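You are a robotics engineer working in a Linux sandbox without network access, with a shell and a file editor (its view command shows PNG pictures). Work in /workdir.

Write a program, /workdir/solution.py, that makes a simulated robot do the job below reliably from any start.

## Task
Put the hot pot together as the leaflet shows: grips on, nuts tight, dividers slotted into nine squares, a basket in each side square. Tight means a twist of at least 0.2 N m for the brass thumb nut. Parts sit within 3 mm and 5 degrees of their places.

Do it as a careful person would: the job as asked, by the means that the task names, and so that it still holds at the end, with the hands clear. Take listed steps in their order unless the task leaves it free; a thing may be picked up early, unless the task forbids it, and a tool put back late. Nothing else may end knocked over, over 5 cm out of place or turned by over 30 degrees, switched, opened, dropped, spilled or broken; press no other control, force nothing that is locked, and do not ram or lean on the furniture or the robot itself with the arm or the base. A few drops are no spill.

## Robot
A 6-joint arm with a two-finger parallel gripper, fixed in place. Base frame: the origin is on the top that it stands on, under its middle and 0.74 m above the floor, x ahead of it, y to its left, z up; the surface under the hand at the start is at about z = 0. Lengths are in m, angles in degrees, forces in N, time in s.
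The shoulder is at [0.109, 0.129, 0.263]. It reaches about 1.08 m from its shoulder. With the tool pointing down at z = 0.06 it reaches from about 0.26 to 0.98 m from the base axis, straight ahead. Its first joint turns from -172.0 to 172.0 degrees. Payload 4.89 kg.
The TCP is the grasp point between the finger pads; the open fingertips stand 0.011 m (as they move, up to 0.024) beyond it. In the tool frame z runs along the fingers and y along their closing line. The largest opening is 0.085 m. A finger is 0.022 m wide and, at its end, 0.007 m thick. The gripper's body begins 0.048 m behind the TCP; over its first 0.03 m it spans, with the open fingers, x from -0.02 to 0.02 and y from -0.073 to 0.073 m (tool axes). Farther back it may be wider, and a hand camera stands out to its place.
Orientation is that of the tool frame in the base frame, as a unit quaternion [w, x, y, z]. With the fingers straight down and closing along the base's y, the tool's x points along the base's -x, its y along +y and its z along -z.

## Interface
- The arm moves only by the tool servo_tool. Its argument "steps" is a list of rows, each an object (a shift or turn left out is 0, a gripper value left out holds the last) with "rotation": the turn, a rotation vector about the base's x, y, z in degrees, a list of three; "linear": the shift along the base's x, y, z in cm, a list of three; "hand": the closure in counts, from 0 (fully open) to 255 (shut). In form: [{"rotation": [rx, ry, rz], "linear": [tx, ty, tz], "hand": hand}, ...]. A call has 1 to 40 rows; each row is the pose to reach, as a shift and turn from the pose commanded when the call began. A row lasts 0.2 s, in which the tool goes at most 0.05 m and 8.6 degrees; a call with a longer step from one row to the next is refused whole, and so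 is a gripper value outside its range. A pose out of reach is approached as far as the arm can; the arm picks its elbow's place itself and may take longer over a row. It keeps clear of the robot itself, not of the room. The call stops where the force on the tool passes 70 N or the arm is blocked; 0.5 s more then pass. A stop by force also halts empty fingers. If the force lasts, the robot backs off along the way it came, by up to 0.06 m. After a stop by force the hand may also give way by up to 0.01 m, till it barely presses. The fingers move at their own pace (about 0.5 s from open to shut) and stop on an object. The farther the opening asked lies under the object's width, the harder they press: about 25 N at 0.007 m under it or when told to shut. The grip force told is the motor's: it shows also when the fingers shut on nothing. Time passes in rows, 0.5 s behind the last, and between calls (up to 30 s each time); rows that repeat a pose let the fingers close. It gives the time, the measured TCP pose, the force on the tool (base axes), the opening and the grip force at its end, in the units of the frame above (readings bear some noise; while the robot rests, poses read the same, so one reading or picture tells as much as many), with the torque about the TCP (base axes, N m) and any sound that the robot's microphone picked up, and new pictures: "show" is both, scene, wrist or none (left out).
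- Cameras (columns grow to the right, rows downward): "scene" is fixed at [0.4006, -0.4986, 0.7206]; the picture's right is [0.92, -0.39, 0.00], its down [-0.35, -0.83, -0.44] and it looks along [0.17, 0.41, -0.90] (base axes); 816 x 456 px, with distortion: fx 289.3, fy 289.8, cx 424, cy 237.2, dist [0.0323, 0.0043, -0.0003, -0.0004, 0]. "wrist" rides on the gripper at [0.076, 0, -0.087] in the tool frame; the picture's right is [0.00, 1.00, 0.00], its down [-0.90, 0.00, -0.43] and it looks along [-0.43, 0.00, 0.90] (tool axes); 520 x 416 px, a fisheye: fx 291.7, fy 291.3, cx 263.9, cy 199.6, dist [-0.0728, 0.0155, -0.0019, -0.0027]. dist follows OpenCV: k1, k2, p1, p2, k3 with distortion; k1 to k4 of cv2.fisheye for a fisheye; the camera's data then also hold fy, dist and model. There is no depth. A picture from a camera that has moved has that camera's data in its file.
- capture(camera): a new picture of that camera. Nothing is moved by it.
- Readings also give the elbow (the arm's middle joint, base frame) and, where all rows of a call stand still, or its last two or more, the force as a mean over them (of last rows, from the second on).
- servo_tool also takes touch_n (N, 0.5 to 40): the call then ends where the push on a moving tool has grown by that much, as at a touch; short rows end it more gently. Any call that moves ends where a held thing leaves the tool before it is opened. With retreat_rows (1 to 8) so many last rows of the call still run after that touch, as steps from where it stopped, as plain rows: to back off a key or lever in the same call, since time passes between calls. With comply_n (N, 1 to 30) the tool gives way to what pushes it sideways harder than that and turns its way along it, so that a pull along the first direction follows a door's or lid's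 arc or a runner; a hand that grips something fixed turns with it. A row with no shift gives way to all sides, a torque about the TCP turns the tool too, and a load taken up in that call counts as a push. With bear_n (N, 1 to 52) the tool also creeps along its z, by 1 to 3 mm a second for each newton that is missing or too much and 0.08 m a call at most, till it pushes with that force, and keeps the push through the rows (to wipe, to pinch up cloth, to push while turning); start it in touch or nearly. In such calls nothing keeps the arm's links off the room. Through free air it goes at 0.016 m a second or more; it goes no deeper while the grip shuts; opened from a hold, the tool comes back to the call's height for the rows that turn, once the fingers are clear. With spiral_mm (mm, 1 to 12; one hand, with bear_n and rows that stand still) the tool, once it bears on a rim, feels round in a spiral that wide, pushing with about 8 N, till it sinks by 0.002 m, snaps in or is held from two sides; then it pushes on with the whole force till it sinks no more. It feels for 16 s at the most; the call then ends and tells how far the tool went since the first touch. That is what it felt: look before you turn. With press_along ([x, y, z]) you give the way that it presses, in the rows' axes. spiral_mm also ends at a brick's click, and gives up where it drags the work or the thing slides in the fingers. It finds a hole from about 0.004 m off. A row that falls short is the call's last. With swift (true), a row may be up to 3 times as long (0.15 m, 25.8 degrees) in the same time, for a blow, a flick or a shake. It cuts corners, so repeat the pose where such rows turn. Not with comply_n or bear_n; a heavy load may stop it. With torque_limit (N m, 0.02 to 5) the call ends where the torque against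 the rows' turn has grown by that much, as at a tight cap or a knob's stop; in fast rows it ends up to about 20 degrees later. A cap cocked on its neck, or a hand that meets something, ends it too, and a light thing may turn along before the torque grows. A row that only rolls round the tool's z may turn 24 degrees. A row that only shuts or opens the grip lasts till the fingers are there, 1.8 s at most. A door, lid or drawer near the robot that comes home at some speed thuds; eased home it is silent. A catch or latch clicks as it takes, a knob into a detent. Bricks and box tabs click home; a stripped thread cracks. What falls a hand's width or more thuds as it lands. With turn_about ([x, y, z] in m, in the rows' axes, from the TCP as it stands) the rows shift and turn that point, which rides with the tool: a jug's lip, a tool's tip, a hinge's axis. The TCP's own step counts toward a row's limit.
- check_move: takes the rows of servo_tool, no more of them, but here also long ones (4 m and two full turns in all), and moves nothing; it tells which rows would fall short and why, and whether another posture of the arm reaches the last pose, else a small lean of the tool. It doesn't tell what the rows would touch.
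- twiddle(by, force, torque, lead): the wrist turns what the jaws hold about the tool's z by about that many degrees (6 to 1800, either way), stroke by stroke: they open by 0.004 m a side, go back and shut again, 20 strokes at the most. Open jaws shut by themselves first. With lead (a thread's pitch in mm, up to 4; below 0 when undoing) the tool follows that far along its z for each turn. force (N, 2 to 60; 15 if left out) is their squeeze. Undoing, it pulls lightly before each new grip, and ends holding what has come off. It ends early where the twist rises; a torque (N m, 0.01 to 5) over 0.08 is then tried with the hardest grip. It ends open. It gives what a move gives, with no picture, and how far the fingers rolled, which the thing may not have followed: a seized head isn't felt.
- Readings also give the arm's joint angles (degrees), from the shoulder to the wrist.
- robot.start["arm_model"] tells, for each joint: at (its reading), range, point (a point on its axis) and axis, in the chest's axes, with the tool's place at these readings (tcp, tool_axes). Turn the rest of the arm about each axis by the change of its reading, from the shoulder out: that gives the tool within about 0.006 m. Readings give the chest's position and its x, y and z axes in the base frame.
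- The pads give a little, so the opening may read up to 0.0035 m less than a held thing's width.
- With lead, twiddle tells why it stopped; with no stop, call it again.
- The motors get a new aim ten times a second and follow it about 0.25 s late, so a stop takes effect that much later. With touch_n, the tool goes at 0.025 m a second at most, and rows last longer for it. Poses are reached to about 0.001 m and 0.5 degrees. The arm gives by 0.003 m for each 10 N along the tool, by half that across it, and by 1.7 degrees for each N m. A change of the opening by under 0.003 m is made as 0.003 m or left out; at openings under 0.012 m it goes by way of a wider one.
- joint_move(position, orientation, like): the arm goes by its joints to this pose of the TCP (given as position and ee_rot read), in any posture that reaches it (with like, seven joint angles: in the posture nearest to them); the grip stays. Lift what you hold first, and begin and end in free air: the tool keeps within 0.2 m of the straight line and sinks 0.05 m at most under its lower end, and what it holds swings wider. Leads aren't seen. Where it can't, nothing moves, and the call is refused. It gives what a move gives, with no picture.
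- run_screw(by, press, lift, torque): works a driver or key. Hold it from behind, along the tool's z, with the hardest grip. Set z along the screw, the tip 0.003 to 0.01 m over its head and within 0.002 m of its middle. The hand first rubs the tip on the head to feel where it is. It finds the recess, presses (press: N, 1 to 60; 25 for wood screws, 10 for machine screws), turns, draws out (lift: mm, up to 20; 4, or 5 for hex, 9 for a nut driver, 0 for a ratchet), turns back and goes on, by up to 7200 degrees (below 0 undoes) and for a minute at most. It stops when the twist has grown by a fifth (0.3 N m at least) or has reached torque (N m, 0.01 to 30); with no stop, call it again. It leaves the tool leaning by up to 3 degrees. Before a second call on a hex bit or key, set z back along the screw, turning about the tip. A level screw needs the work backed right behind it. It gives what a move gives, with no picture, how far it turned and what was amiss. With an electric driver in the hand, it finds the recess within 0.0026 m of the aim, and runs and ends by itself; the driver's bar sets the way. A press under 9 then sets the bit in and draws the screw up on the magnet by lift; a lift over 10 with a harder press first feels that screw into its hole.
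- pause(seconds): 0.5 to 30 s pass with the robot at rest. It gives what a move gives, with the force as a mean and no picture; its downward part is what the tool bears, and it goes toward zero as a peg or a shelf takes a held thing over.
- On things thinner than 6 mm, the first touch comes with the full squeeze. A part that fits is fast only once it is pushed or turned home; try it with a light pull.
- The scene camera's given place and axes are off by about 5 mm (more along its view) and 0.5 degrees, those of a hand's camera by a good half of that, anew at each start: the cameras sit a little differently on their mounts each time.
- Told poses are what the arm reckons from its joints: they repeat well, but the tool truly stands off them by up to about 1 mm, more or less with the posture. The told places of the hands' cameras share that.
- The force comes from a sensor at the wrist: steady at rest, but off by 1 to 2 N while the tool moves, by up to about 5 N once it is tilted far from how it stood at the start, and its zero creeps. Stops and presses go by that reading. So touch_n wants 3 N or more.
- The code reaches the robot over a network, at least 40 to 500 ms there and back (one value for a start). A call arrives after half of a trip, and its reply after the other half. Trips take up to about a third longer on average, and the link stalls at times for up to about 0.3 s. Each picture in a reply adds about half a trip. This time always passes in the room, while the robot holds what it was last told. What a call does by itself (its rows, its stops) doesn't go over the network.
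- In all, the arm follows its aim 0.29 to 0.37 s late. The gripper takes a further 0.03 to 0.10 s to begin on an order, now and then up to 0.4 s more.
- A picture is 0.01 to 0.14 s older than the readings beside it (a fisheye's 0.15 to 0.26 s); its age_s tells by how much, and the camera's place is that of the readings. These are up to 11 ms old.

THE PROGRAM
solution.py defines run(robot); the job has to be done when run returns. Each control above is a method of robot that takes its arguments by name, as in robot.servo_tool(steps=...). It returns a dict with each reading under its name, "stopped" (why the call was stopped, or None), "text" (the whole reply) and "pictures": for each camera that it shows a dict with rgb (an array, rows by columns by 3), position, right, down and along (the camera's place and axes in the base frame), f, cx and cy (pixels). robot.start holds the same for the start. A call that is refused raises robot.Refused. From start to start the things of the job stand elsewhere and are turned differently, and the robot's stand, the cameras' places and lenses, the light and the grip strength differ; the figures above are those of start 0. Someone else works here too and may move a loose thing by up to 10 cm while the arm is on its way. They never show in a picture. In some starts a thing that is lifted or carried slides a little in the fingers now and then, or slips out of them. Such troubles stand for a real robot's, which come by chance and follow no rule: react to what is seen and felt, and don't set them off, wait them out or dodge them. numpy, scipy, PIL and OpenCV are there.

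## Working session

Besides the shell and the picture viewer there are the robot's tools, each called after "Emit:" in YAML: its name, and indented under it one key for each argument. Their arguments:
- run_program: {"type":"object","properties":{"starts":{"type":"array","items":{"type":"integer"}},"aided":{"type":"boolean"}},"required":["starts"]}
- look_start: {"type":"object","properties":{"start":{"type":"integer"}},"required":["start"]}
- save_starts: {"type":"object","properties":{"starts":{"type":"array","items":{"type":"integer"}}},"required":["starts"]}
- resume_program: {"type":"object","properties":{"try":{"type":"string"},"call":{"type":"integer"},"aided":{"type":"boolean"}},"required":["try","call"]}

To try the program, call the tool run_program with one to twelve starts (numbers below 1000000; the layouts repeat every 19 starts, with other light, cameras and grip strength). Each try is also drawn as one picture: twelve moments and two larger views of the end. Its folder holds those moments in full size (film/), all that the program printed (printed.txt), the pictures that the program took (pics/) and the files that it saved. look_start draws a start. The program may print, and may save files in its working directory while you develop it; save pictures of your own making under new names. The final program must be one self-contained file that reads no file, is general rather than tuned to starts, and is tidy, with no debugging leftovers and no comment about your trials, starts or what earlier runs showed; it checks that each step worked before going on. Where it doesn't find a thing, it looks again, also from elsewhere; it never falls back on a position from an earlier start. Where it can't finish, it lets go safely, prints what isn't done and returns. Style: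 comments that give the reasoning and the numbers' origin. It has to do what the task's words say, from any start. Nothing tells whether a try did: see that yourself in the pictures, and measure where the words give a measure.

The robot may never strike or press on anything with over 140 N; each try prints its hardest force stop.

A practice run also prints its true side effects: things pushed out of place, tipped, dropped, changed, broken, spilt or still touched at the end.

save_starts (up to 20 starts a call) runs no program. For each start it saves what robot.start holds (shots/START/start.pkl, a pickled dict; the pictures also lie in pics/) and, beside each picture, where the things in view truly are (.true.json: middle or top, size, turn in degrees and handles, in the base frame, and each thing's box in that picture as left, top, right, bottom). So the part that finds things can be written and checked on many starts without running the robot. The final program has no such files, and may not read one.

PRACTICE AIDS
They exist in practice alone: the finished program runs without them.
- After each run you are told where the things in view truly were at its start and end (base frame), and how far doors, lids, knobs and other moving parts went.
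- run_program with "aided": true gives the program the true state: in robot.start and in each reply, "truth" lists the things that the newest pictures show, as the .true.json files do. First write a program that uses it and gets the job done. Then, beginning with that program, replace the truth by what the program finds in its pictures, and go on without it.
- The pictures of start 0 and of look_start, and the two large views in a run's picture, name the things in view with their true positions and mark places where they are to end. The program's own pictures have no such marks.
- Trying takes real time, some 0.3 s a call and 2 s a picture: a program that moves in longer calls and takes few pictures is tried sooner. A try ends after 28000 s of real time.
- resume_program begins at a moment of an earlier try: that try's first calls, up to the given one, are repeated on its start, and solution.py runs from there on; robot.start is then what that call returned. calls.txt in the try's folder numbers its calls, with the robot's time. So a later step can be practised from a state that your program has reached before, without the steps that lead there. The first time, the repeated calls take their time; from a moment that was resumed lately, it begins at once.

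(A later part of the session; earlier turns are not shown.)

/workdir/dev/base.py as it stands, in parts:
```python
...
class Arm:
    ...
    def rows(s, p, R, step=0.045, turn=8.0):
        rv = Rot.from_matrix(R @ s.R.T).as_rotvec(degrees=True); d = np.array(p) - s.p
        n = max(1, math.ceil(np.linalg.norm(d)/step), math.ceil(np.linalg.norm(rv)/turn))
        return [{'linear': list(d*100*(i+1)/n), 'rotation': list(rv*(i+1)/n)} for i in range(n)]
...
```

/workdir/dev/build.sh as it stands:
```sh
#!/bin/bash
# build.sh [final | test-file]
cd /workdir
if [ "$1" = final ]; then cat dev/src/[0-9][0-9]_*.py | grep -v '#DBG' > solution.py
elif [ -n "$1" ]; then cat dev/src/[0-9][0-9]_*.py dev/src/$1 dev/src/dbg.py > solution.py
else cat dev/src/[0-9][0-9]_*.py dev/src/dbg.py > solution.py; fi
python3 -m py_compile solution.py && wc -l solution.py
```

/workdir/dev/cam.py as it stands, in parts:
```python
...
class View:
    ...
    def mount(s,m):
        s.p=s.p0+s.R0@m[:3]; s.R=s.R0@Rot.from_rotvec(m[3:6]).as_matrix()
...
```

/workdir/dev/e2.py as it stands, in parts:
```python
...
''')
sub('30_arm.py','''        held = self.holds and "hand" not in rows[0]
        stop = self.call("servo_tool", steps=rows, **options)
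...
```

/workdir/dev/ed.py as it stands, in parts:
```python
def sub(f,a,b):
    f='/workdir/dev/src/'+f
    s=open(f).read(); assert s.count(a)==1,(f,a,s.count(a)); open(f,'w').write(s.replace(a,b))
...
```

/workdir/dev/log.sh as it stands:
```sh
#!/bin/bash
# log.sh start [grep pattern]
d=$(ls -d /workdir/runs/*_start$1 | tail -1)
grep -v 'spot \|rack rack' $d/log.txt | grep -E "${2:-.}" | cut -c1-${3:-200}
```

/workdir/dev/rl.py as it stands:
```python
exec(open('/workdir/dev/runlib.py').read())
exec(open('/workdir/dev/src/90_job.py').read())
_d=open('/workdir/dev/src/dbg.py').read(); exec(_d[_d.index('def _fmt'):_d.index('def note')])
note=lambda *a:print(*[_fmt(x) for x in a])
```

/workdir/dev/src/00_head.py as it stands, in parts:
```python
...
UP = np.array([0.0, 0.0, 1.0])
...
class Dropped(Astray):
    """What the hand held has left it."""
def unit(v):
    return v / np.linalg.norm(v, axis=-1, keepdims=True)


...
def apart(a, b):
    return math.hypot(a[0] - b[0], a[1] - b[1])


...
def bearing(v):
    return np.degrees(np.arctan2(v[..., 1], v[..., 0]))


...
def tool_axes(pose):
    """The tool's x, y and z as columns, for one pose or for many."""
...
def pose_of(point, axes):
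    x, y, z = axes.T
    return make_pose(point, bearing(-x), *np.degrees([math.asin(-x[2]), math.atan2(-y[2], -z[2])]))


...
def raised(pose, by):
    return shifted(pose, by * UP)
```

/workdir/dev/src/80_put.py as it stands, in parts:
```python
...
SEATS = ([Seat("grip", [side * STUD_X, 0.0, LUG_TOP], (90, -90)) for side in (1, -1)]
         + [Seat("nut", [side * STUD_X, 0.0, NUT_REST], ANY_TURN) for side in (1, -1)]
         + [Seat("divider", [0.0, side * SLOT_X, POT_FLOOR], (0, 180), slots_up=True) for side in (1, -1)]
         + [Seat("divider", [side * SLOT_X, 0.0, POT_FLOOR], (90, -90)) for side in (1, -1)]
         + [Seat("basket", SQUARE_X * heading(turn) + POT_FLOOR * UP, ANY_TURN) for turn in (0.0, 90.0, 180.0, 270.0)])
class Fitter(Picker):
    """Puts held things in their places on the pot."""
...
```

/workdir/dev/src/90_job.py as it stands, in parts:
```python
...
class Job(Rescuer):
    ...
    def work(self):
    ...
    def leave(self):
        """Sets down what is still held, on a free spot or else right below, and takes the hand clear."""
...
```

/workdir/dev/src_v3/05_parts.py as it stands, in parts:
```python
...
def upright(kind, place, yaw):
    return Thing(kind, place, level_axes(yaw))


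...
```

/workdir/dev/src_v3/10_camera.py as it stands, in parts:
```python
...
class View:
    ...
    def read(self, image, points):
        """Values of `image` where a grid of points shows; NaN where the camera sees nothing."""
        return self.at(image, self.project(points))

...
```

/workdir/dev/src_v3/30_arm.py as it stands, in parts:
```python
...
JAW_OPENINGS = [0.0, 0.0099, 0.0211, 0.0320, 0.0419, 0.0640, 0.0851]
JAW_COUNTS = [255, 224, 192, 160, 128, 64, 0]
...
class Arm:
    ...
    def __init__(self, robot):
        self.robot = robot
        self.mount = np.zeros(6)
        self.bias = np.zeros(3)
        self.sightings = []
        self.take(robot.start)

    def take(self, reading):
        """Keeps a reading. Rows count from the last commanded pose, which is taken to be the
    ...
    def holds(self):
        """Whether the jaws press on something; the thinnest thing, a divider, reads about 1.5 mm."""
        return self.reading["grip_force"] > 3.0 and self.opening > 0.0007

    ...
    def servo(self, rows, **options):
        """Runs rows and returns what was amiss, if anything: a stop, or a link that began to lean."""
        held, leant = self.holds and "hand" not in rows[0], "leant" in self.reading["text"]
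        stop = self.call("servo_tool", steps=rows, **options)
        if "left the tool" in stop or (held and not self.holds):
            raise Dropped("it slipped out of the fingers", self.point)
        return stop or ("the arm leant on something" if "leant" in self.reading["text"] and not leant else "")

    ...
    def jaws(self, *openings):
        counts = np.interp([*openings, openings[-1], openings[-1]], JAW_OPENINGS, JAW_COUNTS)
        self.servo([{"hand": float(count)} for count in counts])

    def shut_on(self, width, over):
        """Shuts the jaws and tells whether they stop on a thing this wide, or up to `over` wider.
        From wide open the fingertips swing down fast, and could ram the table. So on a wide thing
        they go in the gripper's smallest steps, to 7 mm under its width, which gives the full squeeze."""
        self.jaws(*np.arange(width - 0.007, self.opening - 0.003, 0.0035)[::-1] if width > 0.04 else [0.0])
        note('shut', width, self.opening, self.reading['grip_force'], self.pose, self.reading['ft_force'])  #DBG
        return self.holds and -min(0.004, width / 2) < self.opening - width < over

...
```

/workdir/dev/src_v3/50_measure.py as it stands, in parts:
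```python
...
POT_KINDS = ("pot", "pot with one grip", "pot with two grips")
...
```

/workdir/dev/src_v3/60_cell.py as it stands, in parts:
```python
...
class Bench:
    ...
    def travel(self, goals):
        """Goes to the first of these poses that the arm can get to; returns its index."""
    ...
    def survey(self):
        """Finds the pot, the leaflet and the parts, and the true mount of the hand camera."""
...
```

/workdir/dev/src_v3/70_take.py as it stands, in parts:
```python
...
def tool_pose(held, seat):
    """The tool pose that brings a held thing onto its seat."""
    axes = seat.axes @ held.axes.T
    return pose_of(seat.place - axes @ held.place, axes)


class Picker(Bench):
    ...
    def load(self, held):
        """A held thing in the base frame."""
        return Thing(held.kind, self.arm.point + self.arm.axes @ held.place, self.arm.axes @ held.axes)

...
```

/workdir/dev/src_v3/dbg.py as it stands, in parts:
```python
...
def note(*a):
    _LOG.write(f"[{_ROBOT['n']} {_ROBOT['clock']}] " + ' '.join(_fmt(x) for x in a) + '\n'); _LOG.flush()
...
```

```bash
cd /workdir/dev; cat > /tmp/e.py <<'EOF'
from ed import sub
f='30_arm.py'
sub(f,"""        self.sightings = []
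        self.take(robot.start)""","""        self.sightings = []
        self.shut = False          # on a thing; open fingers that press on one read a grip force too
        self.take(robot.start)""")
sub(f,"""        return self.reading["grip_force"] > 3.0 and self.opening > 0.0007""","""        return self.shut and self.reading["grip_force"] > 3.0 and self.opening > 0.0007""")
sub(f,"""held, leant = self.holds and "hand" not in rows[0], "leant" in self.reading["text"]""","""held, leant = self.holds, "leant" in self.reading["text"]""")
sub(f,"""        counts = np.interp([*openings, openings[-1], openings[-1]], JAW_OPENINGS, JAW_COUNTS)
""","""        counts = np.interp([*openings, openings[-1], openings[-1]], JAW_OPENINGS, JAW_COUNTS)
        self.shut = False
""")
sub(f,"""        note('shut', width""","""        self.shut = True
        note('shut', width""")
EOF
cat ed.py; PYTHONPATH=. python3 /tmp/e.py
cat > src/t12.py <<'EOF'

def run(robot):
    j = Job(robot); j.survey()
    rng = np.random.default_rng(int(abs(j.arm.mount[0]) * 1e9))
    j.filled += SEATS[:4]
    class Kinds(list):
        def __getitem__(s, i): return 'pot'
    global POT_KINDS; POT_KINDS = Kinds()
    del SEATS[6:]
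    done = set()
    put = Fitter.put
    def drop(s, seat, retaken):
        k = len(s.filled)
        if k in done: return put(s, seat, retaken)
        done.add(k)
        out = unit((s.rack.place - s.pot.place) * [1, 1, 0])
        gap = apart(s.rack.place, s.pot.place)
        goals = []
        for _ in range(40):
            spot = s.pot.place + out * rng.uniform(0.145, max(0.16, gap - 0.12)) + np.cross(UP, out) * rng.uniform(-0.06, 0.06)
            yaw = bearing(out) + 90 + rng.uniform(-20, 20) + rng.choice([0, 180])
            goals.append(raised(tool_pose(s.held, upright('divider', spot, yaw)), 0.10) + [0, 0, 0, 0, 0, rng.choice([-25, 25])])
        s.travel(goals); s.arm.jaws(0.03); s.arm.servo([{}] * 3); note('INJECTED', k, gap)
        raise Dropped('injected', s.arm.point)
    Fitter.put = drop
    try: j.work()
    except Trouble as t: print('Stopped', t); j.leave()
EOF
./build.sh t12.py; sed -n 1,30p dev/../src/dbg.py 2>/dev/null | head -0
```

```text
def sub(f,a,b):
    f='/workdir/dev/src/'+f
    s=open(f).read(); assert s.count(a)==1,(f,a,s.count(a)); open(f,'w').write(s.replace(a,b))
def between(f,a,b,new):
    f='/workdir/dev/src/'+f
    s=open(f).read(); assert s.count(a)==1,(f,a,s.count(a)); i=s.index(a); j=s.index(b,i) if b else len(s)
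    open(f,'w').write(s[:i]+new+s[j:])
2804 solution.py
```

Emit:
run_program:
  starts: [9,12,15,17,3,6]

```text
start 9: the program ran to its end; ended at 1536 s after 546 calls; force stops 5, the hardest at 80 N; side effects: none; picture: runs/068_start9/film.png
truly, at the start (base frame, m): hot pot middle [0.532, -0.15, 0.042], turned -40.0 degrees; divider middle [0.316, 0.155, 0.039], turned 43.0 degrees; divider middle [0.344, 0.126, 0.039], turned 43.0 degrees; divider middle [0.371, 0.097, 0.039], turned 43.0 degrees; divider middle [0.399, 0.068, 0.039], turned 43.0 degrees; dipping basket middle [0.74, -0.397, 0.055], turned -170.0 degrees; dipping basket middle [0.671, -0.476, 0.055], turned -138.0 degrees; dipping basket middle [0.974, -0.349, 0.055], turned 170.0 degrees; dipping basket middle [0.816, -0.457, 0.055], turned 142.0 degrees; wooden grip middle [0.408, -0.305, 0.007], turned -92.0 degrees; wooden grip middle [0.651, -0.333, 0.007], turned 131.0 degrees; brass thumb nut middle [0.752, -0.231, 0.007], turned 129.0 degrees; brass thumb nut middle [0.938, -0.476, 0.007], turned -110.0 degrees
truly, at the end (base frame, m): hot pot middle [0.531, -0.15, 0.042], turned -40.0 degrees; divider middle [0.555, -0.122, 0.033], turned 140.0 degrees; divider middle [0.509, -0.178, 0.033], turned -40.0 degrees; divider middle [0.371, 0.097, 0.039], turned 43.0 degrees; divider middle [0.397, 0.069, 0.039], turned 43.0 degrees; dipping basket middle [0.74, -0.397, 0.055], turned -170.0 degrees; dipping basket middle [0.671, -0.476, 0.055], turned -138.0 degrees; dipping basket middle [0.974, -0.349, 0.055], turned 170.0 degrees; dipping basket middle [0.816, -0.457, 0.055], turned 142.0 degrees; wooden grip middle [0.408, -0.305, 0.007],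 turned -92.0 degrees; wooden grip middle [0.651, -0.333, 0.007], turned 131.0 degrees; brass thumb nut middle [0.752, -0.231, 0.007], turned 129.0 degrees; brass thumb nut middle [0.938, -0.476, 0.007], turned -110.0 degrees; leaflet middle [0.744, 0.002, 0.133], turned -46.0 degrees; divider rack middle [0.357, 0.112, 0.014], turned -47.0 degrees
Setback: injected
Setback: injected

start 12: the program ran to its end; ended at 1928 s after 731 calls; force stops 0; side effects: none; picture: runs/068_start12/film.png
truly, at the start (base frame, m): 
truly, at the end (base frame, m): hot pot middle [0.297, -0.411, 0.042], turned 16.0 degrees; divider middle [0.287, -0.377, 0.033], turned -164.0 degrees; divider middle [0.569, 0.06, 0.029], turned 60.0 degrees; divider middle [0.363, -0.165, 0.039], turned 2.0 degrees; divider middle [0.365, -0.202, 0.039], turned 2.0 degrees; dipping basket middle [0.236, -0.662, 0.055], turned 14.0 degrees; dipping basket middle [0.128, -0.712, 0.055], turned 165.0 degrees; dipping basket middle [0.415, -0.909, 0.055], turned 44.0 degrees; dipping basket middle [0.432, -0.631, 0.055], turned 34.0 degrees; wooden grip middle [0.434, -0.768, 0.007], turned -135.0 degrees; wooden grip middle [0.335, -0.791, 0.007], turned -130.0 degrees; brass thumb nut middle [0.172, -0.788, 0.007], turned -76.0 degrees; brass thumb nut middle [0.215, -0.87, 0.007], turned 108.0 degrees; divider rack middle [0.363, -0.144, 0.014], turned -88.0 degrees
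Setback: injected
Setback: injected
Setback: it slipped out of the fingers
Setback: it slipped out of the fingers
Setback: it slipped out of the fingers
Setback: it slipped out of the fingers
Setback: it slipped out of the fingers
Stopped too many setbacks

start 15: the program ran to its end; ended at 798 s after 325 calls; force stops 1, the hardest at 96 N; side effects: none; picture: runs/068_start15/film.png
truly, at the start (base frame, m): 
truly, at the end (base frame, m): hot pot middle [0.331, -0.442, 0.042], turned -90.0 degrees; divider middle [0.367, -0.442, 0.033], turned 90.0 degrees; divider middle [0.295, -0.443, 0.033], turned 90.0 degrees; divider middle [0.33, -0.145, 0.039], turned 2.0 degrees; divider middle [0.331, -0.185, 0.039], turned 2.0 degrees; dipping basket middle [0.276, -0.736, 0.055], turned 22.0 degrees; dipping basket middle [0.146, -0.938, 0.055], turned 4.0 degrees; dipping basket middle [0.108, -0.67, 0.055], turned -101.0 degrees; dipping basket middle [0.148, -0.471, 0.055], turned 111.0 degrees; wooden grip middle [0.435, -0.758, 0.007], turned 120.0 degrees; wooden grip middle [0.428, -0.927, 0.007], turned -35.0 degrees; brass thumb nut middle [0.06, -0.732, 0.007], turned 98.0 degrees; brass thumb nut middle [0.203, -0.858, 0.007], turned -128.0 degrees; leaflet middle [0.599, -0.448, 0.133], turned -92.0 degrees; divider rack middle [0.33, -0.125, 0.014], turned -89.0 degrees
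Setback: it slipped out of the fingers
Setback: injected
Setback: injected

start 17: the program ran to its end; ended at 1284 s after 468 calls; force stops 0; side effects: none; picture: runs/068_start17/film.png
truly, at the start (base frame, m): hot pot middle [0.305, -0.45, 0.042], turned -90.0 degrees; divider middle [0.41, -0.084, 0.039], turned -13.0 degrees; divider middle [0.401, -0.124, 0.039], turned -13.0 degrees; divider middle [0.393, -0.163, 0.039], turned -13.0 degrees; divider middle [0.384, -0.202, 0.039], turned -13.0 degrees; dipping basket middle [0.46, -0.578, 0.055], turned 1.0 degrees; dipping basket middle [0.459, -0.842, 0.055], turned -35.0 degrees; dipping basket middle [0.135, -0.514, 0.055], turned -48.0 degrees; dipping basket middle [0.211, -0.785, 0.055], turned -65.0 degrees; wooden grip middle [0.324, -0.758, 0.007], turned 76.0 degrees; wooden grip middle [0.366, -0.949, 0.007], turned -68.0 degrees; brass thumb nut middle [0.305, -0.849, 0.007], turned 55.0 degrees; brass thumb nut middle [0.106, -0.799, 0.007], turned 121.0 degrees
truly, at the end (base frame, m): hot pot middle [0.305, -0.451, 0.042], turned -90.0 degrees; divider middle [0.342, -0.451, 0.033], turned 90.0 degrees; divider middle [0.269, -0.45, 0.033], turned -90.0 degrees; divider middle [0.393, -0.163, 0.039], turned -13.0 degrees; divider middle [0.384, -0.202, 0.039], turned -13.0 degrees; dipping basket middle [0.46, -0.578, 0.055], turned 1.0 degrees; dipping basket middle [0.459, -0.842, 0.055], turned -35.0 degrees; dipping basket middle [0.135, -0.514, 0.055], turned -48.0 degrees; dipping basket middle [0.211, -0.785, 0.055], turned -65.0 degrees; wooden grip middle [0.324, -0.758, 0.007], turned 76.0 degrees; wooden grip middle [0.366, -0.949, 0.007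], turned -68.0 degrees; brass thumb nut middle [0.305, -0.849, 0.007], turned 55.0 degrees; brass thumb nut middle [0.106, -0.799, 0.007], turned 121.0 degrees; leaflet middle [0.612, -0.466, 0.133], turned -92.0 degrees; divider rack middle [0.397, -0.143, 0.014], turned -103.0 degrees
Setback: injected
Setback: injected
Setback: it slipped out of the fingers
Setback: the divider does not go into its place

start 3: the program ran to its end; ended at 798 s after 329 calls; force stops 0; side effects: none; picture: runs/068_start3/film.png
truly, at the start (base frame, m): hot pot middle [0.303, -0.489, 0.042], turned -93.0 degrees; divider middle [0.279, -0.131, 0.039], turned -3.0 degrees; divider middle [0.277, -0.171, 0.039], turned -3.0 degrees; divider middle [0.275, -0.211, 0.039], turned -3.0 degrees; divider middle [0.273, -0.251, 0.039], turned -3.0 degrees; dipping basket middle [0.47, -0.878, 0.055], turned -160.0 degrees; dipping basket middle [0.059, -0.72, 0.055], turned 114.0 degrees; dipping basket middle [0.402, -0.712, 0.055], turned 48.0 degrees; dipping basket middle [0.224, -0.769, 0.055], turned 94.0 degrees; wooden grip middle [0.12, -0.596, 0.007], turned 59.0 degrees; wooden grip middle [0.338, -0.981, 0.007], turned -143.0 degrees; brass thumb nut middle [0.178, -0.879, 0.007], turned 33.0 degrees; brass thumb nut middle [0.358, -0.872, 0.007], turned 176.0 degrees; leaflet middle [0.583, -0.55, 0.133], turned -83.0 degrees
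truly, at the end (base frame, m): hot pot middle [0.303, -0.49, 0.042], turned -93.0 degrees; divider middle [0.339, -0.491, 0.033], turned 87.0 degrees; divider middle [0.267, -0.488, 0.033], turned -93.0 degrees; divider middle [0.275, -0.211, 0.039], turned -3.0 degrees; divider middle [0.273, -0.251, 0.039], turned -3.0 degrees; dipping basket middle [0.47, -0.878, 0.055], turned -160.0 degrees; dipping basket middle [0.059, -0.72, 0.055], turned 114.0 degrees; dipping basket middle [0.402, -0.712, 0.055], turned 48.0 degrees; dipping basket middle [0.224, -0.769, 0.055], turned 94.0 degrees; wooden grip middle [0.12, -0.596, 0.007], turned 59.0 degrees; wooden grip middle [0.338, -0.981, 0.007], turned -143.0 degrees; brass thumb nut middle [0.178, -0.879, 0.007], turned 33.0 degrees; brass thumb nut middle [0.358, -0.872, 0.007], turned 176.0 degrees; leaflet middle [0.583, -0.55, 0.133], turned -83.0 degrees; divider rack middle [0.276, -0.191, 0.014], turned -92.0 degrees
Setback: injected
Setback: injected
Setback: the arm has no free way there

start 6: the program ran to its end; ended at 1187 s after 477 calls; force stops 0; side effects: none; picture: runs/068_start6/film.png
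truly, at the start (base frame, m): hot pot middle [0.318, -0.536, 0.042], turned -78.0 degrees; divider middle [0.298, -0.181, 0.039], turned 19.0 degrees; divider middle [0.311, -0.218, 0.039], turned 19.0 degrees; divider middle [0.325, -0.256, 0.039], turned 19.0 degrees; divider middle [0.338, -0.294, 0.039], turned 19.0 degrees; dipping basket middle [0.09, -0.549, 0.055], turned -34.0 degrees; dipping basket middle [0.328, -0.817, 0.055], turned -67.0 degrees; dipping basket middle [0.28, -0.935, 0.055], turned -144.0 degrees; dipping basket middle [0.4, -0.945, 0.055], turned 0.0 degrees; wooden grip middle [0.105, -0.729, 0.007], turned 89.0 degrees; wooden grip middle [0.474, -0.826, 0.007], turned 64.0 degrees; brass thumb nut middle [0.206, -0.965, 0.007], turned -5.0 degrees; brass thumb nut middle [0.036, -0.797, 0.007], turned 76.0 degrees
truly, at the end (base frame, m): hot pot middle [0.319, -0.536, 0.042], turned -78.0 degrees; divider middle [0.283, -0.544, 0.033], turned -77.0 degrees; divider middle [0.354, -0.529, 0.033], turned -78.0 degrees; divider middle [0.325, -0.256, 0.039], turned 20.0 degrees; divider middle [0.338, -0.294, 0.039], turned 20.0 degrees; dipping basket middle [0.09, -0.549, 0.055], turned -34.0 degrees; dipping basket middle [0.328, -0.817, 0.055], turned -67.0 degrees; dipping basket middle [0.28, -0.935, 0.055], turned -144.0 degrees; dipping basket middle [0.4, -0.945, 0.055], turned 0.0 degrees; wooden grip middle [0.105, -0.729, 0.007], turned 89.0 degrees; wooden grip middle [0.474, -0.826, 0.007], turned 64.0 degrees; brass thumb nut middle [0.206, -0.965, 0.007], turned -5.0 degrees; brass thumb nut middle [0.036, -0.797, 0.007], turned 76.0 degrees; leaflet middle [0.593, -0.556, 0.133], turned -94.0 degrees; divider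 rack middle [0.318, -0.237, 0.014], turned -70.0 degrees
Setback: injected
Setback: it slipped out of the fingers
Setback: injected
Setback: it slipped out of the fingers
Setback: it slipped out of the fingers
```

```bash
cd /workdir/dev; ./log.sh 9 'INJECT|TROUBLE|located|dragged|stage|STOP|pinch|set down|shut|SOUND' 230
```

```text
[58 162.5] shut 0.002 0.002 31.7 [  0.35   0.13   0.07  43.56 -19.56   0.24] (0.4 2.6 1.1)
[61 169.2]   SOUND (heard: thud)
[62 170.7] INJECTED 4 0.3141
[62 170.7] TROUBLE injected 
[84 236.2] located divider[413.3,-12.0,1.7 yaw 41.45 tilt 0.0,-55.6] 75.88
[92 262.3]   STOP servo_tool stopped in row 20: touch (0.3649 -0.0173 0.0343) (0.2 0.9 0.9) 0.0145
[93 265.6]   STOP servo_tool stopped in row 12: the force on the tool passed its limit at 75 N (the readings are from after the stop) (0.3539 -0.0517 0.0262) (-0.3 1.2 0.1) 0.0145
[93 265.6] dragged [ -44.33 -132.8     0.     13.64] to [ 0.3432 -0.1174  0.0088] 55.18 (-0.3 1.2 0.1)
[109 307.8] located divider[406.6,-30.9,1.5 yaw -155.27 tilt -0.2,57.3] 89.52
[118 336.9]   STOP servo_tool stopped in row 20: touch (0.3274 -0.06 0.0286) (0.6 0.6 0) 0.014
[119 345.1] dragged [-30.56 -95.91   0.    12.93] to [ 0.3437 -0.0934  0.001 ] -124.2 (2.7 5.4 10.2)
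[135 387.6] located divider[368.5,-105.1,1.5 yaw -120.18 tilt 0.0,57.3] 89.83
[143 411.1]   STOP servo_tool stopped in row 19: touch (0.3215 -0.1199 0.0282) (0.2 0.8 -0.1) 0.0147
[144 419.2] dragged [ -7.06 -18.73   0.     1.26] to [ 0.3372 -0.1065  0.001 ] -124.3 (1.3 5.4 10.9)
[161 464.4] located divider[363.3,-120.8,1.5 yaw -102.26 tilt 0.1,57.3] 89.83
[161 464.4] stage 1 6 2
[170 492.9]   STOP servo_tool stopped in row 7: touch (0.3398 -0.1036 0.0199) (0.7 -0.9 -0.2) 0.0665
[171 494.4] pinch [   0.34   -0.1     0.02 -125.19  -30.      0.  ] 0.058 [-10.5   29.    17.95]
[172 497.1] shut 0.058 0.058 37.1 [   0.34   -0.1     0.02 -125.57  -30.39    0.28] (-0.1 -0.5 -0.9)
[180 519.6]   STOP servo_tool stopped in row 13: touch (0.4651 -0.2292 0.0924) (0.3 1.9 -0.8) 0.058
[180 519.6] set down [  0.47  -0.23   0.09 -40.01 -29.77   0.23] -1.099
[197 561.6] located divider[483.8,-207.8,71.4 yaw -227.55 tilt 0.0,-57.3] 89.94
[197 561.6] stage 0 224 6
[201 578.5] pinch [  0.44  -0.26   0.08 140.42   0.01  59.94] 0.002 [ 0.    0.   74.02]
[202 580.2] shut 0.002 0.004 34.2 [  0.44  -0.26   0.08 140.39   0.04  60.37] (2.7 -1.3 1.4)
[210 602.8]   STOP servo_tool stopped in row 11: touch (0.4621 -0.5003 0.0757) (0.3 0.2 -1.1) 0.002
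[210 602.8] set down [   0.46   -0.5     0.08 -160.19    0.19    0.27] 1.683
[219 619.0] shut 0.002 0.002 32 [   0.46   -0.5     0.06 -160.64  -24.92   -0.15] (0.5 -1.2 0.2)
[230 649.4]   STOP servo_tool stopped in row 38: touch (0.514 -0.182 0.0648) (0.5 1 -0.5) 0.002
[231 650.9]   STOP servo_tool stopped in row 3: touch (0.514 -0.182 0.0647) (-0.1 1.8 -1.2) 0.002
[236 664.7]   STOP servo_tool stopped in row 22: touch (0.5074 -0.1798 0.0855) (-0.7 0 1.3) 0
[257 721.6] shut 0.002 0.002 32.3 [  0.32   0.16   0.07  42.88 -20.11   0.15] (-0.6 1.6 -0.1)
[260 728.5]   SOUND (heard: thud)
[261 730.1] INJECTED 5 0.3182
[261 730.1] TROUBLE injected 
[283 794.7] located divider[392.6,-2.1,1.9 yaw -135.32 tilt -0.2,-57.3] 89.65
[291 820.5]   STOP servo_tool stopped in row 21: touch (0.3146 -0.0367 0.0288) (0.3 1.5 0.7) 0.0145
[292 828.7] dragged [ -32.43 -127.92    0.     33.78] to [ 0.3491 -0.1115  0.001 ] -131.3 (1.5 0.2 4.8)
[308 872.1] located divider[329.4,-95.6,1.9 yaw -208.23 tilt 0.2,57.3] 90.05
[317 899.9]   STOP servo_tool stopped in row 20: touch (0.35 -0.1159 0.0259) (-0.4 0.1 0.8) 0.0145
[318 908.1] dragged [-14.12 -14.16   0.     0.  ] to [ 0.3358 -0.1303  0.001 ] 45.08 (1.8 1.2 5.6)
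[334 950.7] located divider[316.6,-106.0,1.8 yaw 79.04 tilt 0.1,57.3] 89.92
[342 976.1]   STOP servo_tool stopped in row 21: touch (0.3368 -0.1259 0.0262) (-0.3 -0.3 0.8) 0.014
[343 978.7]   STOP servo_tool stopped in row 9: the force on the tool passed its limit at 74 N (the readings are from after the stop) (0.3368 -0.1292 0.0264) (-0.3 -0.6 0.7) 0.014
[343 978.7] dragged [ -5.25 -19.3    0.     0.  ] to [ 0.3318 -0.1459  0.001 ] 44.79 (-0.3 -0.6 0.7)
[359 1021.2] located divider[313.8,-105.5,1.7 yaw -212.37 tilt 0.0,57.3] 90
[367 1045.7]   STOP servo_tool stopped in row 20: touch (0.3344 -0.126 0.0261) (-0.5 0 -0.1) 0.0145
[368 1050.1]   STOP servo_tool stopped in row 18: the force on the tool passed its limit at 79 N (the readings are from after the stop) (0.3343 -0.1341 0.0263) (-1.1 0.1 -0.6) 0.0145
[368 1050.1] dragged [ -0.26 -20.     0.     0.  ] to [ 0.3338 -0.1463  0.001 ] 44.24 (-1.1 0.1 -0.6)
[384 1092.0] located divider[308.5,-105.9,1.7 yaw -95.91 tilt -0.1,-57.3] 89.85
[392 1115.9]   STOP servo_tool stopped in row 21: touch (0.3282 -0.1265 0.0261) (-0.2 0.1 0.6) 0.0145
[393 1118.0]   STOP servo_tool stopped in row 6: the force on the tool passed its limit at 80 N (the readings are from after the stop) (0.3289 -0.1283 0.0265) (0.6 -0.1 1.2) 0.0145
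[393 1118.0] dragged [  4.64 -19.45   0.     0.  ] to [ 0.3331 -0.1464  0.001 ] -136.6 (0.6 -0.1 1.2)
[409 1161.1] located divider[306.3,-104.3,1.8 yaw -139.61 tilt 0.0,57.3] 90.37
[418 1191.8]   STOP servo_tool stopped in row 21: touch (0.3256 -0.125 0.0261) (-0.2 0 0.5) 0.0147
[419 1194.7]   STOP servo_tool stopped in row 10: the force on the tool passed its limit at 80 N (the readings are from after the stop) (0.3275 -0.1298 0.0266) (0.2 -0.3 -0.4) 0.0147
[419 1194.7] dragged [  4.55 -19.47   0.     0.  ] to [ 0.3307 -0.1449  0.001 ] 43.16 (0.2 -0.3 -0.4)
[435 1237.0] located divider[303.2,-104.2,1.5 yaw -191.22 tilt 0.1,57.3] 90.08
[444 1264.2]   STOP servo_tool stopped in row 19: touch (0.3236 -0.1246 0.0286) (0.3 -0.2 -0.5) 0.0145
[445 1272.4] dragged [-17.6   -9.49   0.     0.  ] to [ 0.3055 -0.1348  0.001 ] 43.34 (4 2.9 11.2)
[462 1317.1] located divider[289.5,-112.8,2.0 yaw -136.69 tilt 0.0,57.3] 90.77
[462 1317.1] stage 1 5 2
[471 1345.7]   STOP servo_tool stopped in row 6: touch (0.301 -0.1411 0.02) (-0.1 1.4 0.6) 0.0665
[472 1347.3] pinch [  0.3   -0.14   0.02  43.51 -20.     0.  ] 0.058 [-18.18  29.    15.14]
[473 1349.8] shut 0.058 0.058 36.1 [  0.3   -0.14   0.02  43.41 -19.92  -0.12] (-0.9 2 0.2)
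[481 1372.3]   STOP servo_tool stopped in row 14: touch (0.4552 -0.2217 0.092) (0.8 1 0.1) 0.058
[481 1372.3] set down [  0.46  -0.22   0.09 -40.41 -20.12   0.04] -1.147
[498 1413.4] located divider[483.5,-208.5,71.5 yaw -190.52 tilt -0.0,-57.3] 89.95
[498 1413.4] stage 0 184 6
[505 1435.2] pinch [  0.44  -0.26   0.08 139.32  -0.03  59.95] 0.002 [ 0.    0.   71.02]
[506 1437.1] shut 0.002 0.006 37.1 [  0.44  -0.26   0.08 139.45  -0.13  60.34] (1.6 -1.3 3.9)
[514 1459.6]   STOP servo_tool stopped in row 13: touch (0.4611 -0.5004 0.072) (-0.4 0.5 -0.1) 0.002
[514 1459.6] set down [   0.46   -0.5     0.07 -160.55   -0.34   -0.06] 0.9832
[523 1475.7] shut 0.002 0.002 31.7 [   0.46   -0.5     0.06 -160.37  -24.94   -0.21] (-0.7 -0.2 -0.3)
[534 1506.3]   STOP servo_tool stopped in row 38: touch (0.5584 -0.1248 0.0609) (0.3 1.1 0.5) 0.002
[539 1519.9]   STOP servo_tool stopped in row 22: touch (0.5539 -0.1248 0.0855) (-0.8 0.7 0.9) 0
```

```bash
cd /workdir/dev; ./log.sh 12 'INJECT|TROUBLE|located|dragged|stage|pinch|set down|shut|SOUND|==|anew' 200
```

```text
[25 59.0] == divider False None
[43 103.0] shut 0.002 0.0021 30.5 [  0.36  -0.08   0.07   3.01 -19.92   0.05] (0 1.1 1.5)
[47 110.7] INJECTED 4 0.2734
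[47 110.7] TROUBLE injected 
[47 110.7] == divider True None
[48 112.3] == divider False [ 0.3084 -0.2546  0.1567]
[69 171.3] located divider[289.2,-225.8,2.0 yaw -199.28 tilt -0.0,-57.3] 89.86
[78 206.0] dragged [-140.54  -69.05    0.     32.08] to [ 0.146  -0.2783  0.001 ] -167.4 (5.7 1.3 9.5)
[82 213.3] == divider False [ 0.2795 -0.2531  0.0021]
[94 244.7] located divider[154.0,-249.4,1.7 yaw -230.63 tilt 0.3,57.3] 90.2
[104 283.0] dragged [-30.97 -39.94   0.     8.3 ] to [ 0.1264 -0.3123  0.001 ] 16.04 (3.8 3.1 10.3)
[108 290.9] == divider False [ 0.1579 -0.2781  0.0016]
[120 322.5] located divider[130.2,-274.9,1.6 yaw -78.83 tilt -0.3,-57.3] 89.98
[120 322.5] stage 1 10 4
[130 353.1] pinch [  0.13  -0.3    0.02  14.14 -20.     0.  ] 0.058 [-10.66  29.    17.88]
[131 355.9] shut 0.058 0.058 35 [  0.13  -0.3    0.02  13.99 -19.84   0.  ] (0 -1.1 5.1)
[139 375.9] set down [  0.27  -0.51   0.09 -14.1  -19.87  -0.1 ] -1.447
[144 384.7] == divider False [ 0.2716 -0.5117  0.0713]
[156 414.8] located divider[278.5,-483.5,71.4 yaw -12.09 tilt 0.0,-57.3] 90.17
[156 414.8] stage 0 159 3
[160 430.9] pinch [  0.21  -0.53   0.08 -27.07   7.39 -61.01] 0.002 [-34.84   0.    79.19]
[161 432.5] shut 0.002 0.0085 36.1 [  0.21  -0.53   0.08 -27.11   6.83 -62.54] (0.8 -3.8 5.8)
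[169 456.7] set down [  0.53   0.09   0.07 -40.26  15.48  -0.17] 1.129
[178 471.4] shut 0.002 0.0021 30.9 [  0.57   0.06   0.06 -40.29 -24.7   -0.29] (0.1 0.1 -0.6)
[179 472.6] anew 1.125 0.9506
[180 474.6] == divider False None
[195 514.1] == divider False None
[213 553.1] shut 0.002 0.0021 31.4 [  0.36  -0.13   0.07   2.41 -19.81   0.16] (0 1 0.2)
[216 559.2]   SOUND (heard: thud)
[217 560.6] INJECTED 5 0.2782
[217 560.6] TROUBLE injected 
[217 560.6] == divider True None
[218 562.2] == divider False [ 0.3488 -0.2608  0.1574]
[239 620.8] located divider[347.7,-289.3,2.1 yaw -182.62 tilt -0.0,-57.3] 90.73
[248 654.8] dragged [-199.98    2.54    0.      0.  ] to [ 0.1481 -0.2577  0.001 ] -0.7271 (3.3 1.3 9.5)
[252 662.1] == divider False [ 0.3481 -0.2603  0.0018]
[264 693.1] located divider[149.1,-287.8,1.5 yaw 56.76 tilt -0.2,57.3] 90.11
[275 733.9] dragged [-56.96 -56.18   0.     0.  ] to [ 0.0923 -0.315   0.001 ] 179.6 (3.5 3.3 9.8)
[279 740.9] == divider False [ 0.1493 -0.2588  0.0014]
[292 776.9] located divider[91.0,-340.0,1.2 yaw -198.83 tilt -0.1,57.3] 89.73
[292 776.9] stage 1 12 4
[302 803.0] pinch [  0.09  -0.31   0.02   1.08 -20.     0.  ] 0.058 [-10.66 -29.    17.88]
[303 805.2] shut 0.058 0.058 34.9 [  0.09  -0.31   0.02   1.04 -20.39   0.05] (1.5 2.5 5.8)
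[312 830.4] set down [  0.28  -0.51   0.09 165.54 -19.75  -0.05] -1.347
[317 839.1] == divider False [ 0.2718 -0.5136  0.0714]
[328 863.0] located divider[278.5,-485.4,71.7 yaw -199.24 tilt 0.0,57.3] 90.47
[328 863.0] stage 0 145 3
[336 884.8] pinch [  0.21  -0.54   0.08 -27.55   7.37 -61.32] 0.002 [-34.84   0.    79.19]
[337 886.5] shut 0.002 0.0085 36.3 [  0.21  -0.54   0.08 -27.88   6.84 -62.29] (0.1 -4.5 6.4)
[339 893.1] TROUBLE it slipped out of the fingers 
[339 893.1] == divider True [ 0.2713 -0.5135  0.0714]
[340 894.6] == divider False [ 0.2003 -0.5517  0.1551]
[352 926.6] located divider[262.4,-546.2,1.6 yaw -71.54 tilt -0.2,-57.3] 90.24
[361 957.0] dragged [-176.44   13.07    0.     25.79] to [ 0.0857 -0.5268  0.001 ] 171.8 (4.4 -0.7 8.7)
[365 964.1] == divider False [ 0.2462 -0.5703  0.0015]
[379 1005.4] located divider[94.5,-504.4,1.2 yaw -225.52 tilt 0.1,57.3] 90.21
[379 1005.4] stage 1 10 4
[390 1036.9] pinch [  0.08  -0.53   0.02 -12.33 -20.     0.  ] 0.058 [-10.66  29.    17.88]
[391 1039.1] shut 0.058 0.058 35 [  0.08  -0.53   0.02 -12.19 -19.7   -0.21] (0 1.7 1.5)
[395 1050.7] TROUBLE it slipped out of the fingers 
[395 1050.7] == divider True None
[398 1056.4] == divider False [ 0.2678 -0.5114  0.1131]
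[419 1113.9] located divider[271.2,-522.0,1.4 yaw -28.60 tilt -0.1,-57.3] 90.31
[428 1146.7] dragged [-97.05 -51.78   0.    16.5 ] to [ 0.1675 -0.5902  0.001 ] 179.6 (3.3 2.5 8.9)
[432 1153.8] == divider False [ 0.2628 -0.5498  0.0012]
[444 1184.2] located divider[180.5,-562.7,1.0 yaw -174.56 tilt -0.0,-57.3] 89.72
[444 1184.2] stage 1 17 6
[455 1216.0] pinch [  0.17  -0.59   0.02 355.85 -12.     0.  ] 0.058 [-10.79  29.    17.84]
[456 1218.4] shut 0.058 0.058 34.4 [  0.17  -0.59   0.02  -4.25 -11.95  -0.13] (-0.6 1.3 0)
[458 1223.2] TROUBLE it slipped out of the fingers 
[458 1223.2] == divider True [ 0.1784 -0.5917  0.0011]
[461 1228.9] == divider False [ 0.1717 -0.5911  0.0638]
[473 1258.9] located divider[180.4,-561.6,1.1 yaw -235.16 tilt 0.1,57.3] 90.07
[473 1258.9] stage 1 17 6
[483 1287.0] pinch [ 0.18 -0.59  0.02 -4.56 12.    0.  ] 0.058 [10.79 29.   17.84]
[484 1289.2] shut 0.058 0.058 34.2 [ 0.19 -0.59  0.02 -4.7  12.07  0.19] (-0.9 0 -0.3)
[492 1308.5] set down [  0.28  -0.51   0.09 -14.46  12.    -0.25] -1.396
[497 1317.4] == divider False [ 0.2723 -0.5124  0.0713]
[509 1347.4] located divider[279.4,-484.6,71.6 yaw -199.26 tilt 0.0,57.3] 90.56
[509 1347.4] stage 0 160 5
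[513 1363.2] pinch [  0.21  -0.53   0.08 -27.44   7.36 -61.42] 0.002 [-34.84   0.    79.19]
[514 1364.8] shut 0.002 0.008 36.5 [  0.21  -0.53   0.08 -27.81   6.86 -62.45] (0 -4.4 5.7)
[523 1390.3] set down [  0.53   0.09   0.07 -39.98  15.39   0.28] 2.929
[532 1404.9] shut 0.002 0.0021 31.1 [  0.57   0.06   0.06 -40.18 -25.03   0.18] (0.1 1.1 0)
[533 1406.1] anew 0.125 0.9597
[534 1408.2] == divider False None
[535 1411.0] TROUBLE it slipped out of the fingers 
[535 1411.0] == divider True None
[536 1412.6] == divider False [ 0.5101 -0.2071  0.2247]
[556 1464.9] located divider[493.6,-157.0,1.5 yaw -76.40 tilt -0.1,57.3] 90.15
[565 1496.0] dragged [ 3.46 39.85  0.    0.  ] to [ 0.5243 -0.127   0.001 ] 70.04 (-2.2 -3.1 9.8)
[569 1503.0] == divider False [ 0.5208 -0.1669  0.0015]
[581 1534.7] located divider[495.5,-131.6,1.7 yaw -250.19 tilt 0.2,-57.3] 90.24
[590 1565.7] dragged [15.22 12.98  0.    0.  ] to [ 0.5381 -0.1283  0.001 ] -109.6 (-3.8 -2.9 8)
[594 1572.7] == divider False [ 0.5228 -0.1413  0.0015]
[606 1604.4] located divider[506.0,-125.1,1.5 yaw -239.21 tilt 0.2,-57.3] 90.13
[615 1633.5] dragged [19.67  3.64  0.    0.  ] to [ 0.553  -0.1311  0.001 ] -109.5 (-5.3 -1 10.7)
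[619 1640.8] == divider False [ 0.5333 -0.1348  0.0015]
[631 1673.5] located divider[514.6,-123.6,1.7 yaw -71.98 tilt -0.3,57.3] 90.33
[641 1710.0] dragged [ 6.64 18.87  0.    0.  ] to [ 0.5486 -0.1144  0.001 ] 70.62 (-2.4 -3.6 9.6)
[645 1717.4] == divider False [ 0.542  -0.1332  0.0016]
[657 1749.1] located divider[517.5,-116.1,1.5 yaw -232.16 tilt 0.3,-57.3] 90.2
[657 1749.1] stage 1 24 8
[667 1777.4] pinch [   0.55   -0.12    0.02 -109.15  -20.      0.  ] 0.058 [-10.66 -29.    17.88]
[668 1779.8] shut 0.058 0.058 34.3 [   0.55   -0.12    0.02 -108.86  -20.04    0.11] (-0.6 -0.9 -0.6)
[671 1791.5] TROUBLE it slipped out of the fingers 
[671 1791.5] == divider True None
[672 1792.8] == divider False [ 0.275  -0.5133  0.1433]
[692 1843.7] located divider[279.5,-480.6,71.3 yaw -44.89 tilt -0.1,-57.3] 90.23
[692 1843.7] stage 0 197 5
[700 1864.6] pinch [  0.21  -0.53   0.08 -26.5    7.52 -61.11] 0.002 [-34.84   0.    79.19]
[701 1866.1] shut 0.002 0.0085 37.1 [  0.21  -0.53   0.08 -26.82   7.07 -62.32] (-0.7 -4.8 6.5)
[709 1889.2] set down [ 0.54  0.01  0.07 59.77 15.51 -0.23] 1.629
[718 1903.9] shut 0.002 0.0021 31.2 [  0.57   0.06   0.06  59.48 -24.49   0.25] (-1.4 0.6 0.8)
[719 1905.1] anew 1.125 0.9515
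[726 1918.9] set down [  0.57   0.06   0.06  59.78 -24.68   0.07] 0.1467
```

```bash
cd /workdir/dev; cat runlib.py | head -70; cat > /tmp/a.py <<'EOF'
exec(open('rl.py').read())
import pickle
calls=pickle.load(open('/workdir/runs/068_start9/calls.pkl','rb'))
C={c[0]:c for c in calls}
for n in (93,119,144,292,318,343,368,393,419,445):
    r0=C[n-1][3]; r=C[n][3]; kw=C[n][2]
    def P(r):
        w,x,y,z=r['ee_rot']; return pose_of(np.array(r['position']),Rotation.from_quat([x,y,z,w]).as_matrix())
    p=P(r0); d=np.array(kw['steps'][-1]['linear']); ax=tool_axes(p)
    print(n,p.round(3),'dir in tool',(unit(d)@ax).round(2),r['stopped'] and r['stopped'][:60], r['opening'], r['grip_force'], r['ft_torque'])
print(C[343][3]['text'])
EOF
python3 /tmp/a.py
```

```text
exec(open('/workdir/dev/lib.py').read())
def mount_of(run):
    l=[x for x in open(f'/workdir/runs/{run}/log.txt') if 'calib' in x][0]
    a=re.findall(r'\[([-\d. e]+)\]',l.split('calib')[1]); m=np.array(a[0].split(),float)*1e-3; r=np.radians(np.array(a[1].split(),float)); return np.r_[m,r]
class Run:
    def __init__(s,run):
        if not os.path.isdir(f'/workdir/runs/{run}'): run=os.path.basename(sorted(glob.glob(f'/workdir/runs/*_start{run}'))[-1])
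        s.run=run; s.calls=pickle.load(open(f'/workdir/runs/{run}/calls.pkl','rb')); s.by={c[0]:c for c in s.calls}
        try: s.mount=mount_of(run)
        except Exception: s.mount=np.zeros(6)
        ns=[c[0] for c in s.calls if 'wrist' in (c[3].get('pictures') or {})]
        at={tuple(np.round(json.load(open(p[:-4]+".json"))["position"],5))+(round(json.load(open(p[:-4]+".json")).get("age_s",0),3),):p for p in pics(run)}
        key=lambda d:tuple(np.round(d["position"],5))+(round(d.get("age_s",0),3),)
        s.png=dict(zip(ns,pics(run)[1:])) if len(pics(run))==len(ns)+1 else {n:at[key(s.by[n][3]["pictures"]["wrist"])] for n in ns if key(s.by[n][3]["pictures"]["wrist"]) in at}
    def arm(s,n):
        class R: start=s.by[n][3]
        a=Arm(R); a.mount=s.mount; return a
    def view(s,n): return view_of(s.png[n],s.by[n][3]['opening'],s.mount)
    def img(s,n):
        im=cv2.imread(s.png[n]); cv2.putText(im,str(n),(230,410),0,0.7,(0,255,255),2); return im
    def truth(s,n,name=''): return [(t['name'],t['centre'],t['yaw'],t['tilt']) for t in s.by[n][3].get('truth',[]) if name in t['name']]
    def show(s,ns,cols=3):
        tile([s.img(n) for n in ns if n in s.png],cols)
    def last(s,k,upto=10**9): return [n for n in s.png if n<=upto][-k:]
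def drawfit(r,n,t,S=2,reach=3,box=(0,0,520,330)):
    v=r.view(n); x0,y0,w,h=box
    im=cv2.resize(r.img(n)[y0:y0+h,x0:x0+w],None,fx=S,fy=S,interpolation=cv2.INTER_CUBIC)
    pts,edges,nor=trace(v,t,reach)[:3]
    f=lambda u:tuple(np.round(((u-[x0,y0]+.5)*S-.5)*16).astype(int))
    for u in v.project(t.point(OUTLINES[t.kind][0]((v.place-t.place)@t.axes)[:,0])): cv2.circle(im,f(u),12,(255,255,0),-1,cv2.LINE_AA,4)
    miss=((v.project(t.point(pts))-edges)*nor).sum(1)
    for u,m in zip(edges,miss): cv2.circle(im,f(u),24,(0,0,255) if abs(m)<1 else (255,0,255),-1,cv2.LINE_AA,4)
    return im

def job_at(r,n,state=None):
    class R: start=r.by[n][3]
    j=Job(R); j.arm.mount=r.mount
    d=state or pickle.load(open(f'/workdir/runs/{r.run}/state{n}.pkl','rb')); T=lambda t:t and Thing(*t)
    j.pot,j.rack,j.stray=T(d['pot']),T(d['rack']),T(d['stray'])
    for k in ('room','parts','racked'): setattr(j,k,[T(t) for t in d[k]])
    j.filled=[SEATS[i] for i in d['filled']]; j.arm.bias=d['bias']; j.arm.take(j.arm.reading); j.misses=d['misses']
    j.overview=[r.view(k) for k in list(r.png)[:d['n']]]
    return j,T(d['part'])
93 [  0.365  -0.017   0.034 -48.414   0.314  -0.141] dir in tool [-0.5  -0.87  0.  ] stopped in row 12: the force on the tool passed its limit at 0.0145 0.0 [-0.19, -0.07, -0.03]
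119 [  0.327  -0.06    0.029  12.692   0.079 -19.466] dir in tool [ 0.51 -0.81 -0.29] None 0.0135 1.4 [0.01, 0.24, -0.01]
144 [  0.322  -0.12    0.028 -95.653 -20.065  -0.152] dir in tool [-0.91 -0.26 -0.33] None 0.0147 0.3 [0.02, 0.06, -0.01]
292 [  0.315  -0.037   0.029 -75.196   0.188  20.064] dir in tool [-0.87 -0.45  0.17] None 0.0127 0.0 [-0.23, -0.04, 0.05]
318 [ 0.35  -0.116  0.026 15.06   0.144 -0.212] dir in tool [ 0.87 -0.5  -0.  ] None 0.0145 0.0 [-0.11, -0.09, 0.01]
343 [ 0.337 -0.126  0.026 44.561  0.063  0.15 ] dir in tool [ 0.86 -0.5   0.  ] stopped in row 9: the force on the tool passed its limit at  0.014 0.1 [0.01, -0.03, 0.0]
368 [ 0.334 -0.126  0.026 44.305  0.256 -0.02 ] dir in tool [ 0.71 -0.71 -0.  ] stopped in row 18: the force on the tool passed its limit at 0.0145 0.0 [-0.02, -0.1, -0.01]
393 [   0.328   -0.126    0.026 -106.673    0.068   -0.092] dir in tool [-0.87  0.5   0.  ] stopped in row 6: the force on the tool passed its limit at  0.0145 0.1 [-0.06, 0.08, -0.01]
419 [ 0.326 -0.125  0.026 43.071 -0.042  0.107] dir in tool [ 0.5  -0.87  0.  ] stopped in row 10: the force on the tool passed its limit at 0.0147 0.0 [0.01, 0.03, 0.01]
445 [ 0.324 -0.125  0.029 73.412 19.825 -0.011] dir in tool [ 0.66  0.71 -0.24] None 0.0147 0.4 [0.07, 0.01, 0.03]
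clock: 978.7
position: [0.3368, -0.1292, 0.0264]
ee_rot: [0.001, -0.379, 0.925, -0.001]
ft_force: [-0.3, -0.6, 0.7]
ft_torque: [0.01, -0.03, 0.0]
opening: 0.014
grip_force: 0.1
joint angles: [-51.1, 21.1, 0.0, 155.9, 177.3, 89.9, -95.6]
elbow: [0.1619, -0.1149, 0.66]
joints allow a turn about the tool's z of: [270.0, -80.0]
chest position: [0.0, 0.0, 0.263]
chest axes: [[1.0, 0.0, 0.0001], [0.0, 1.0, -0.0001], [-0.0001, 0.0001, 1.0]]
stops so far: 2, the hardest at 75 N
stopped in row 9: the force on the tool passed its limit at 74 N (the readings are from after the stop); the commanded pose is now the measured one
```

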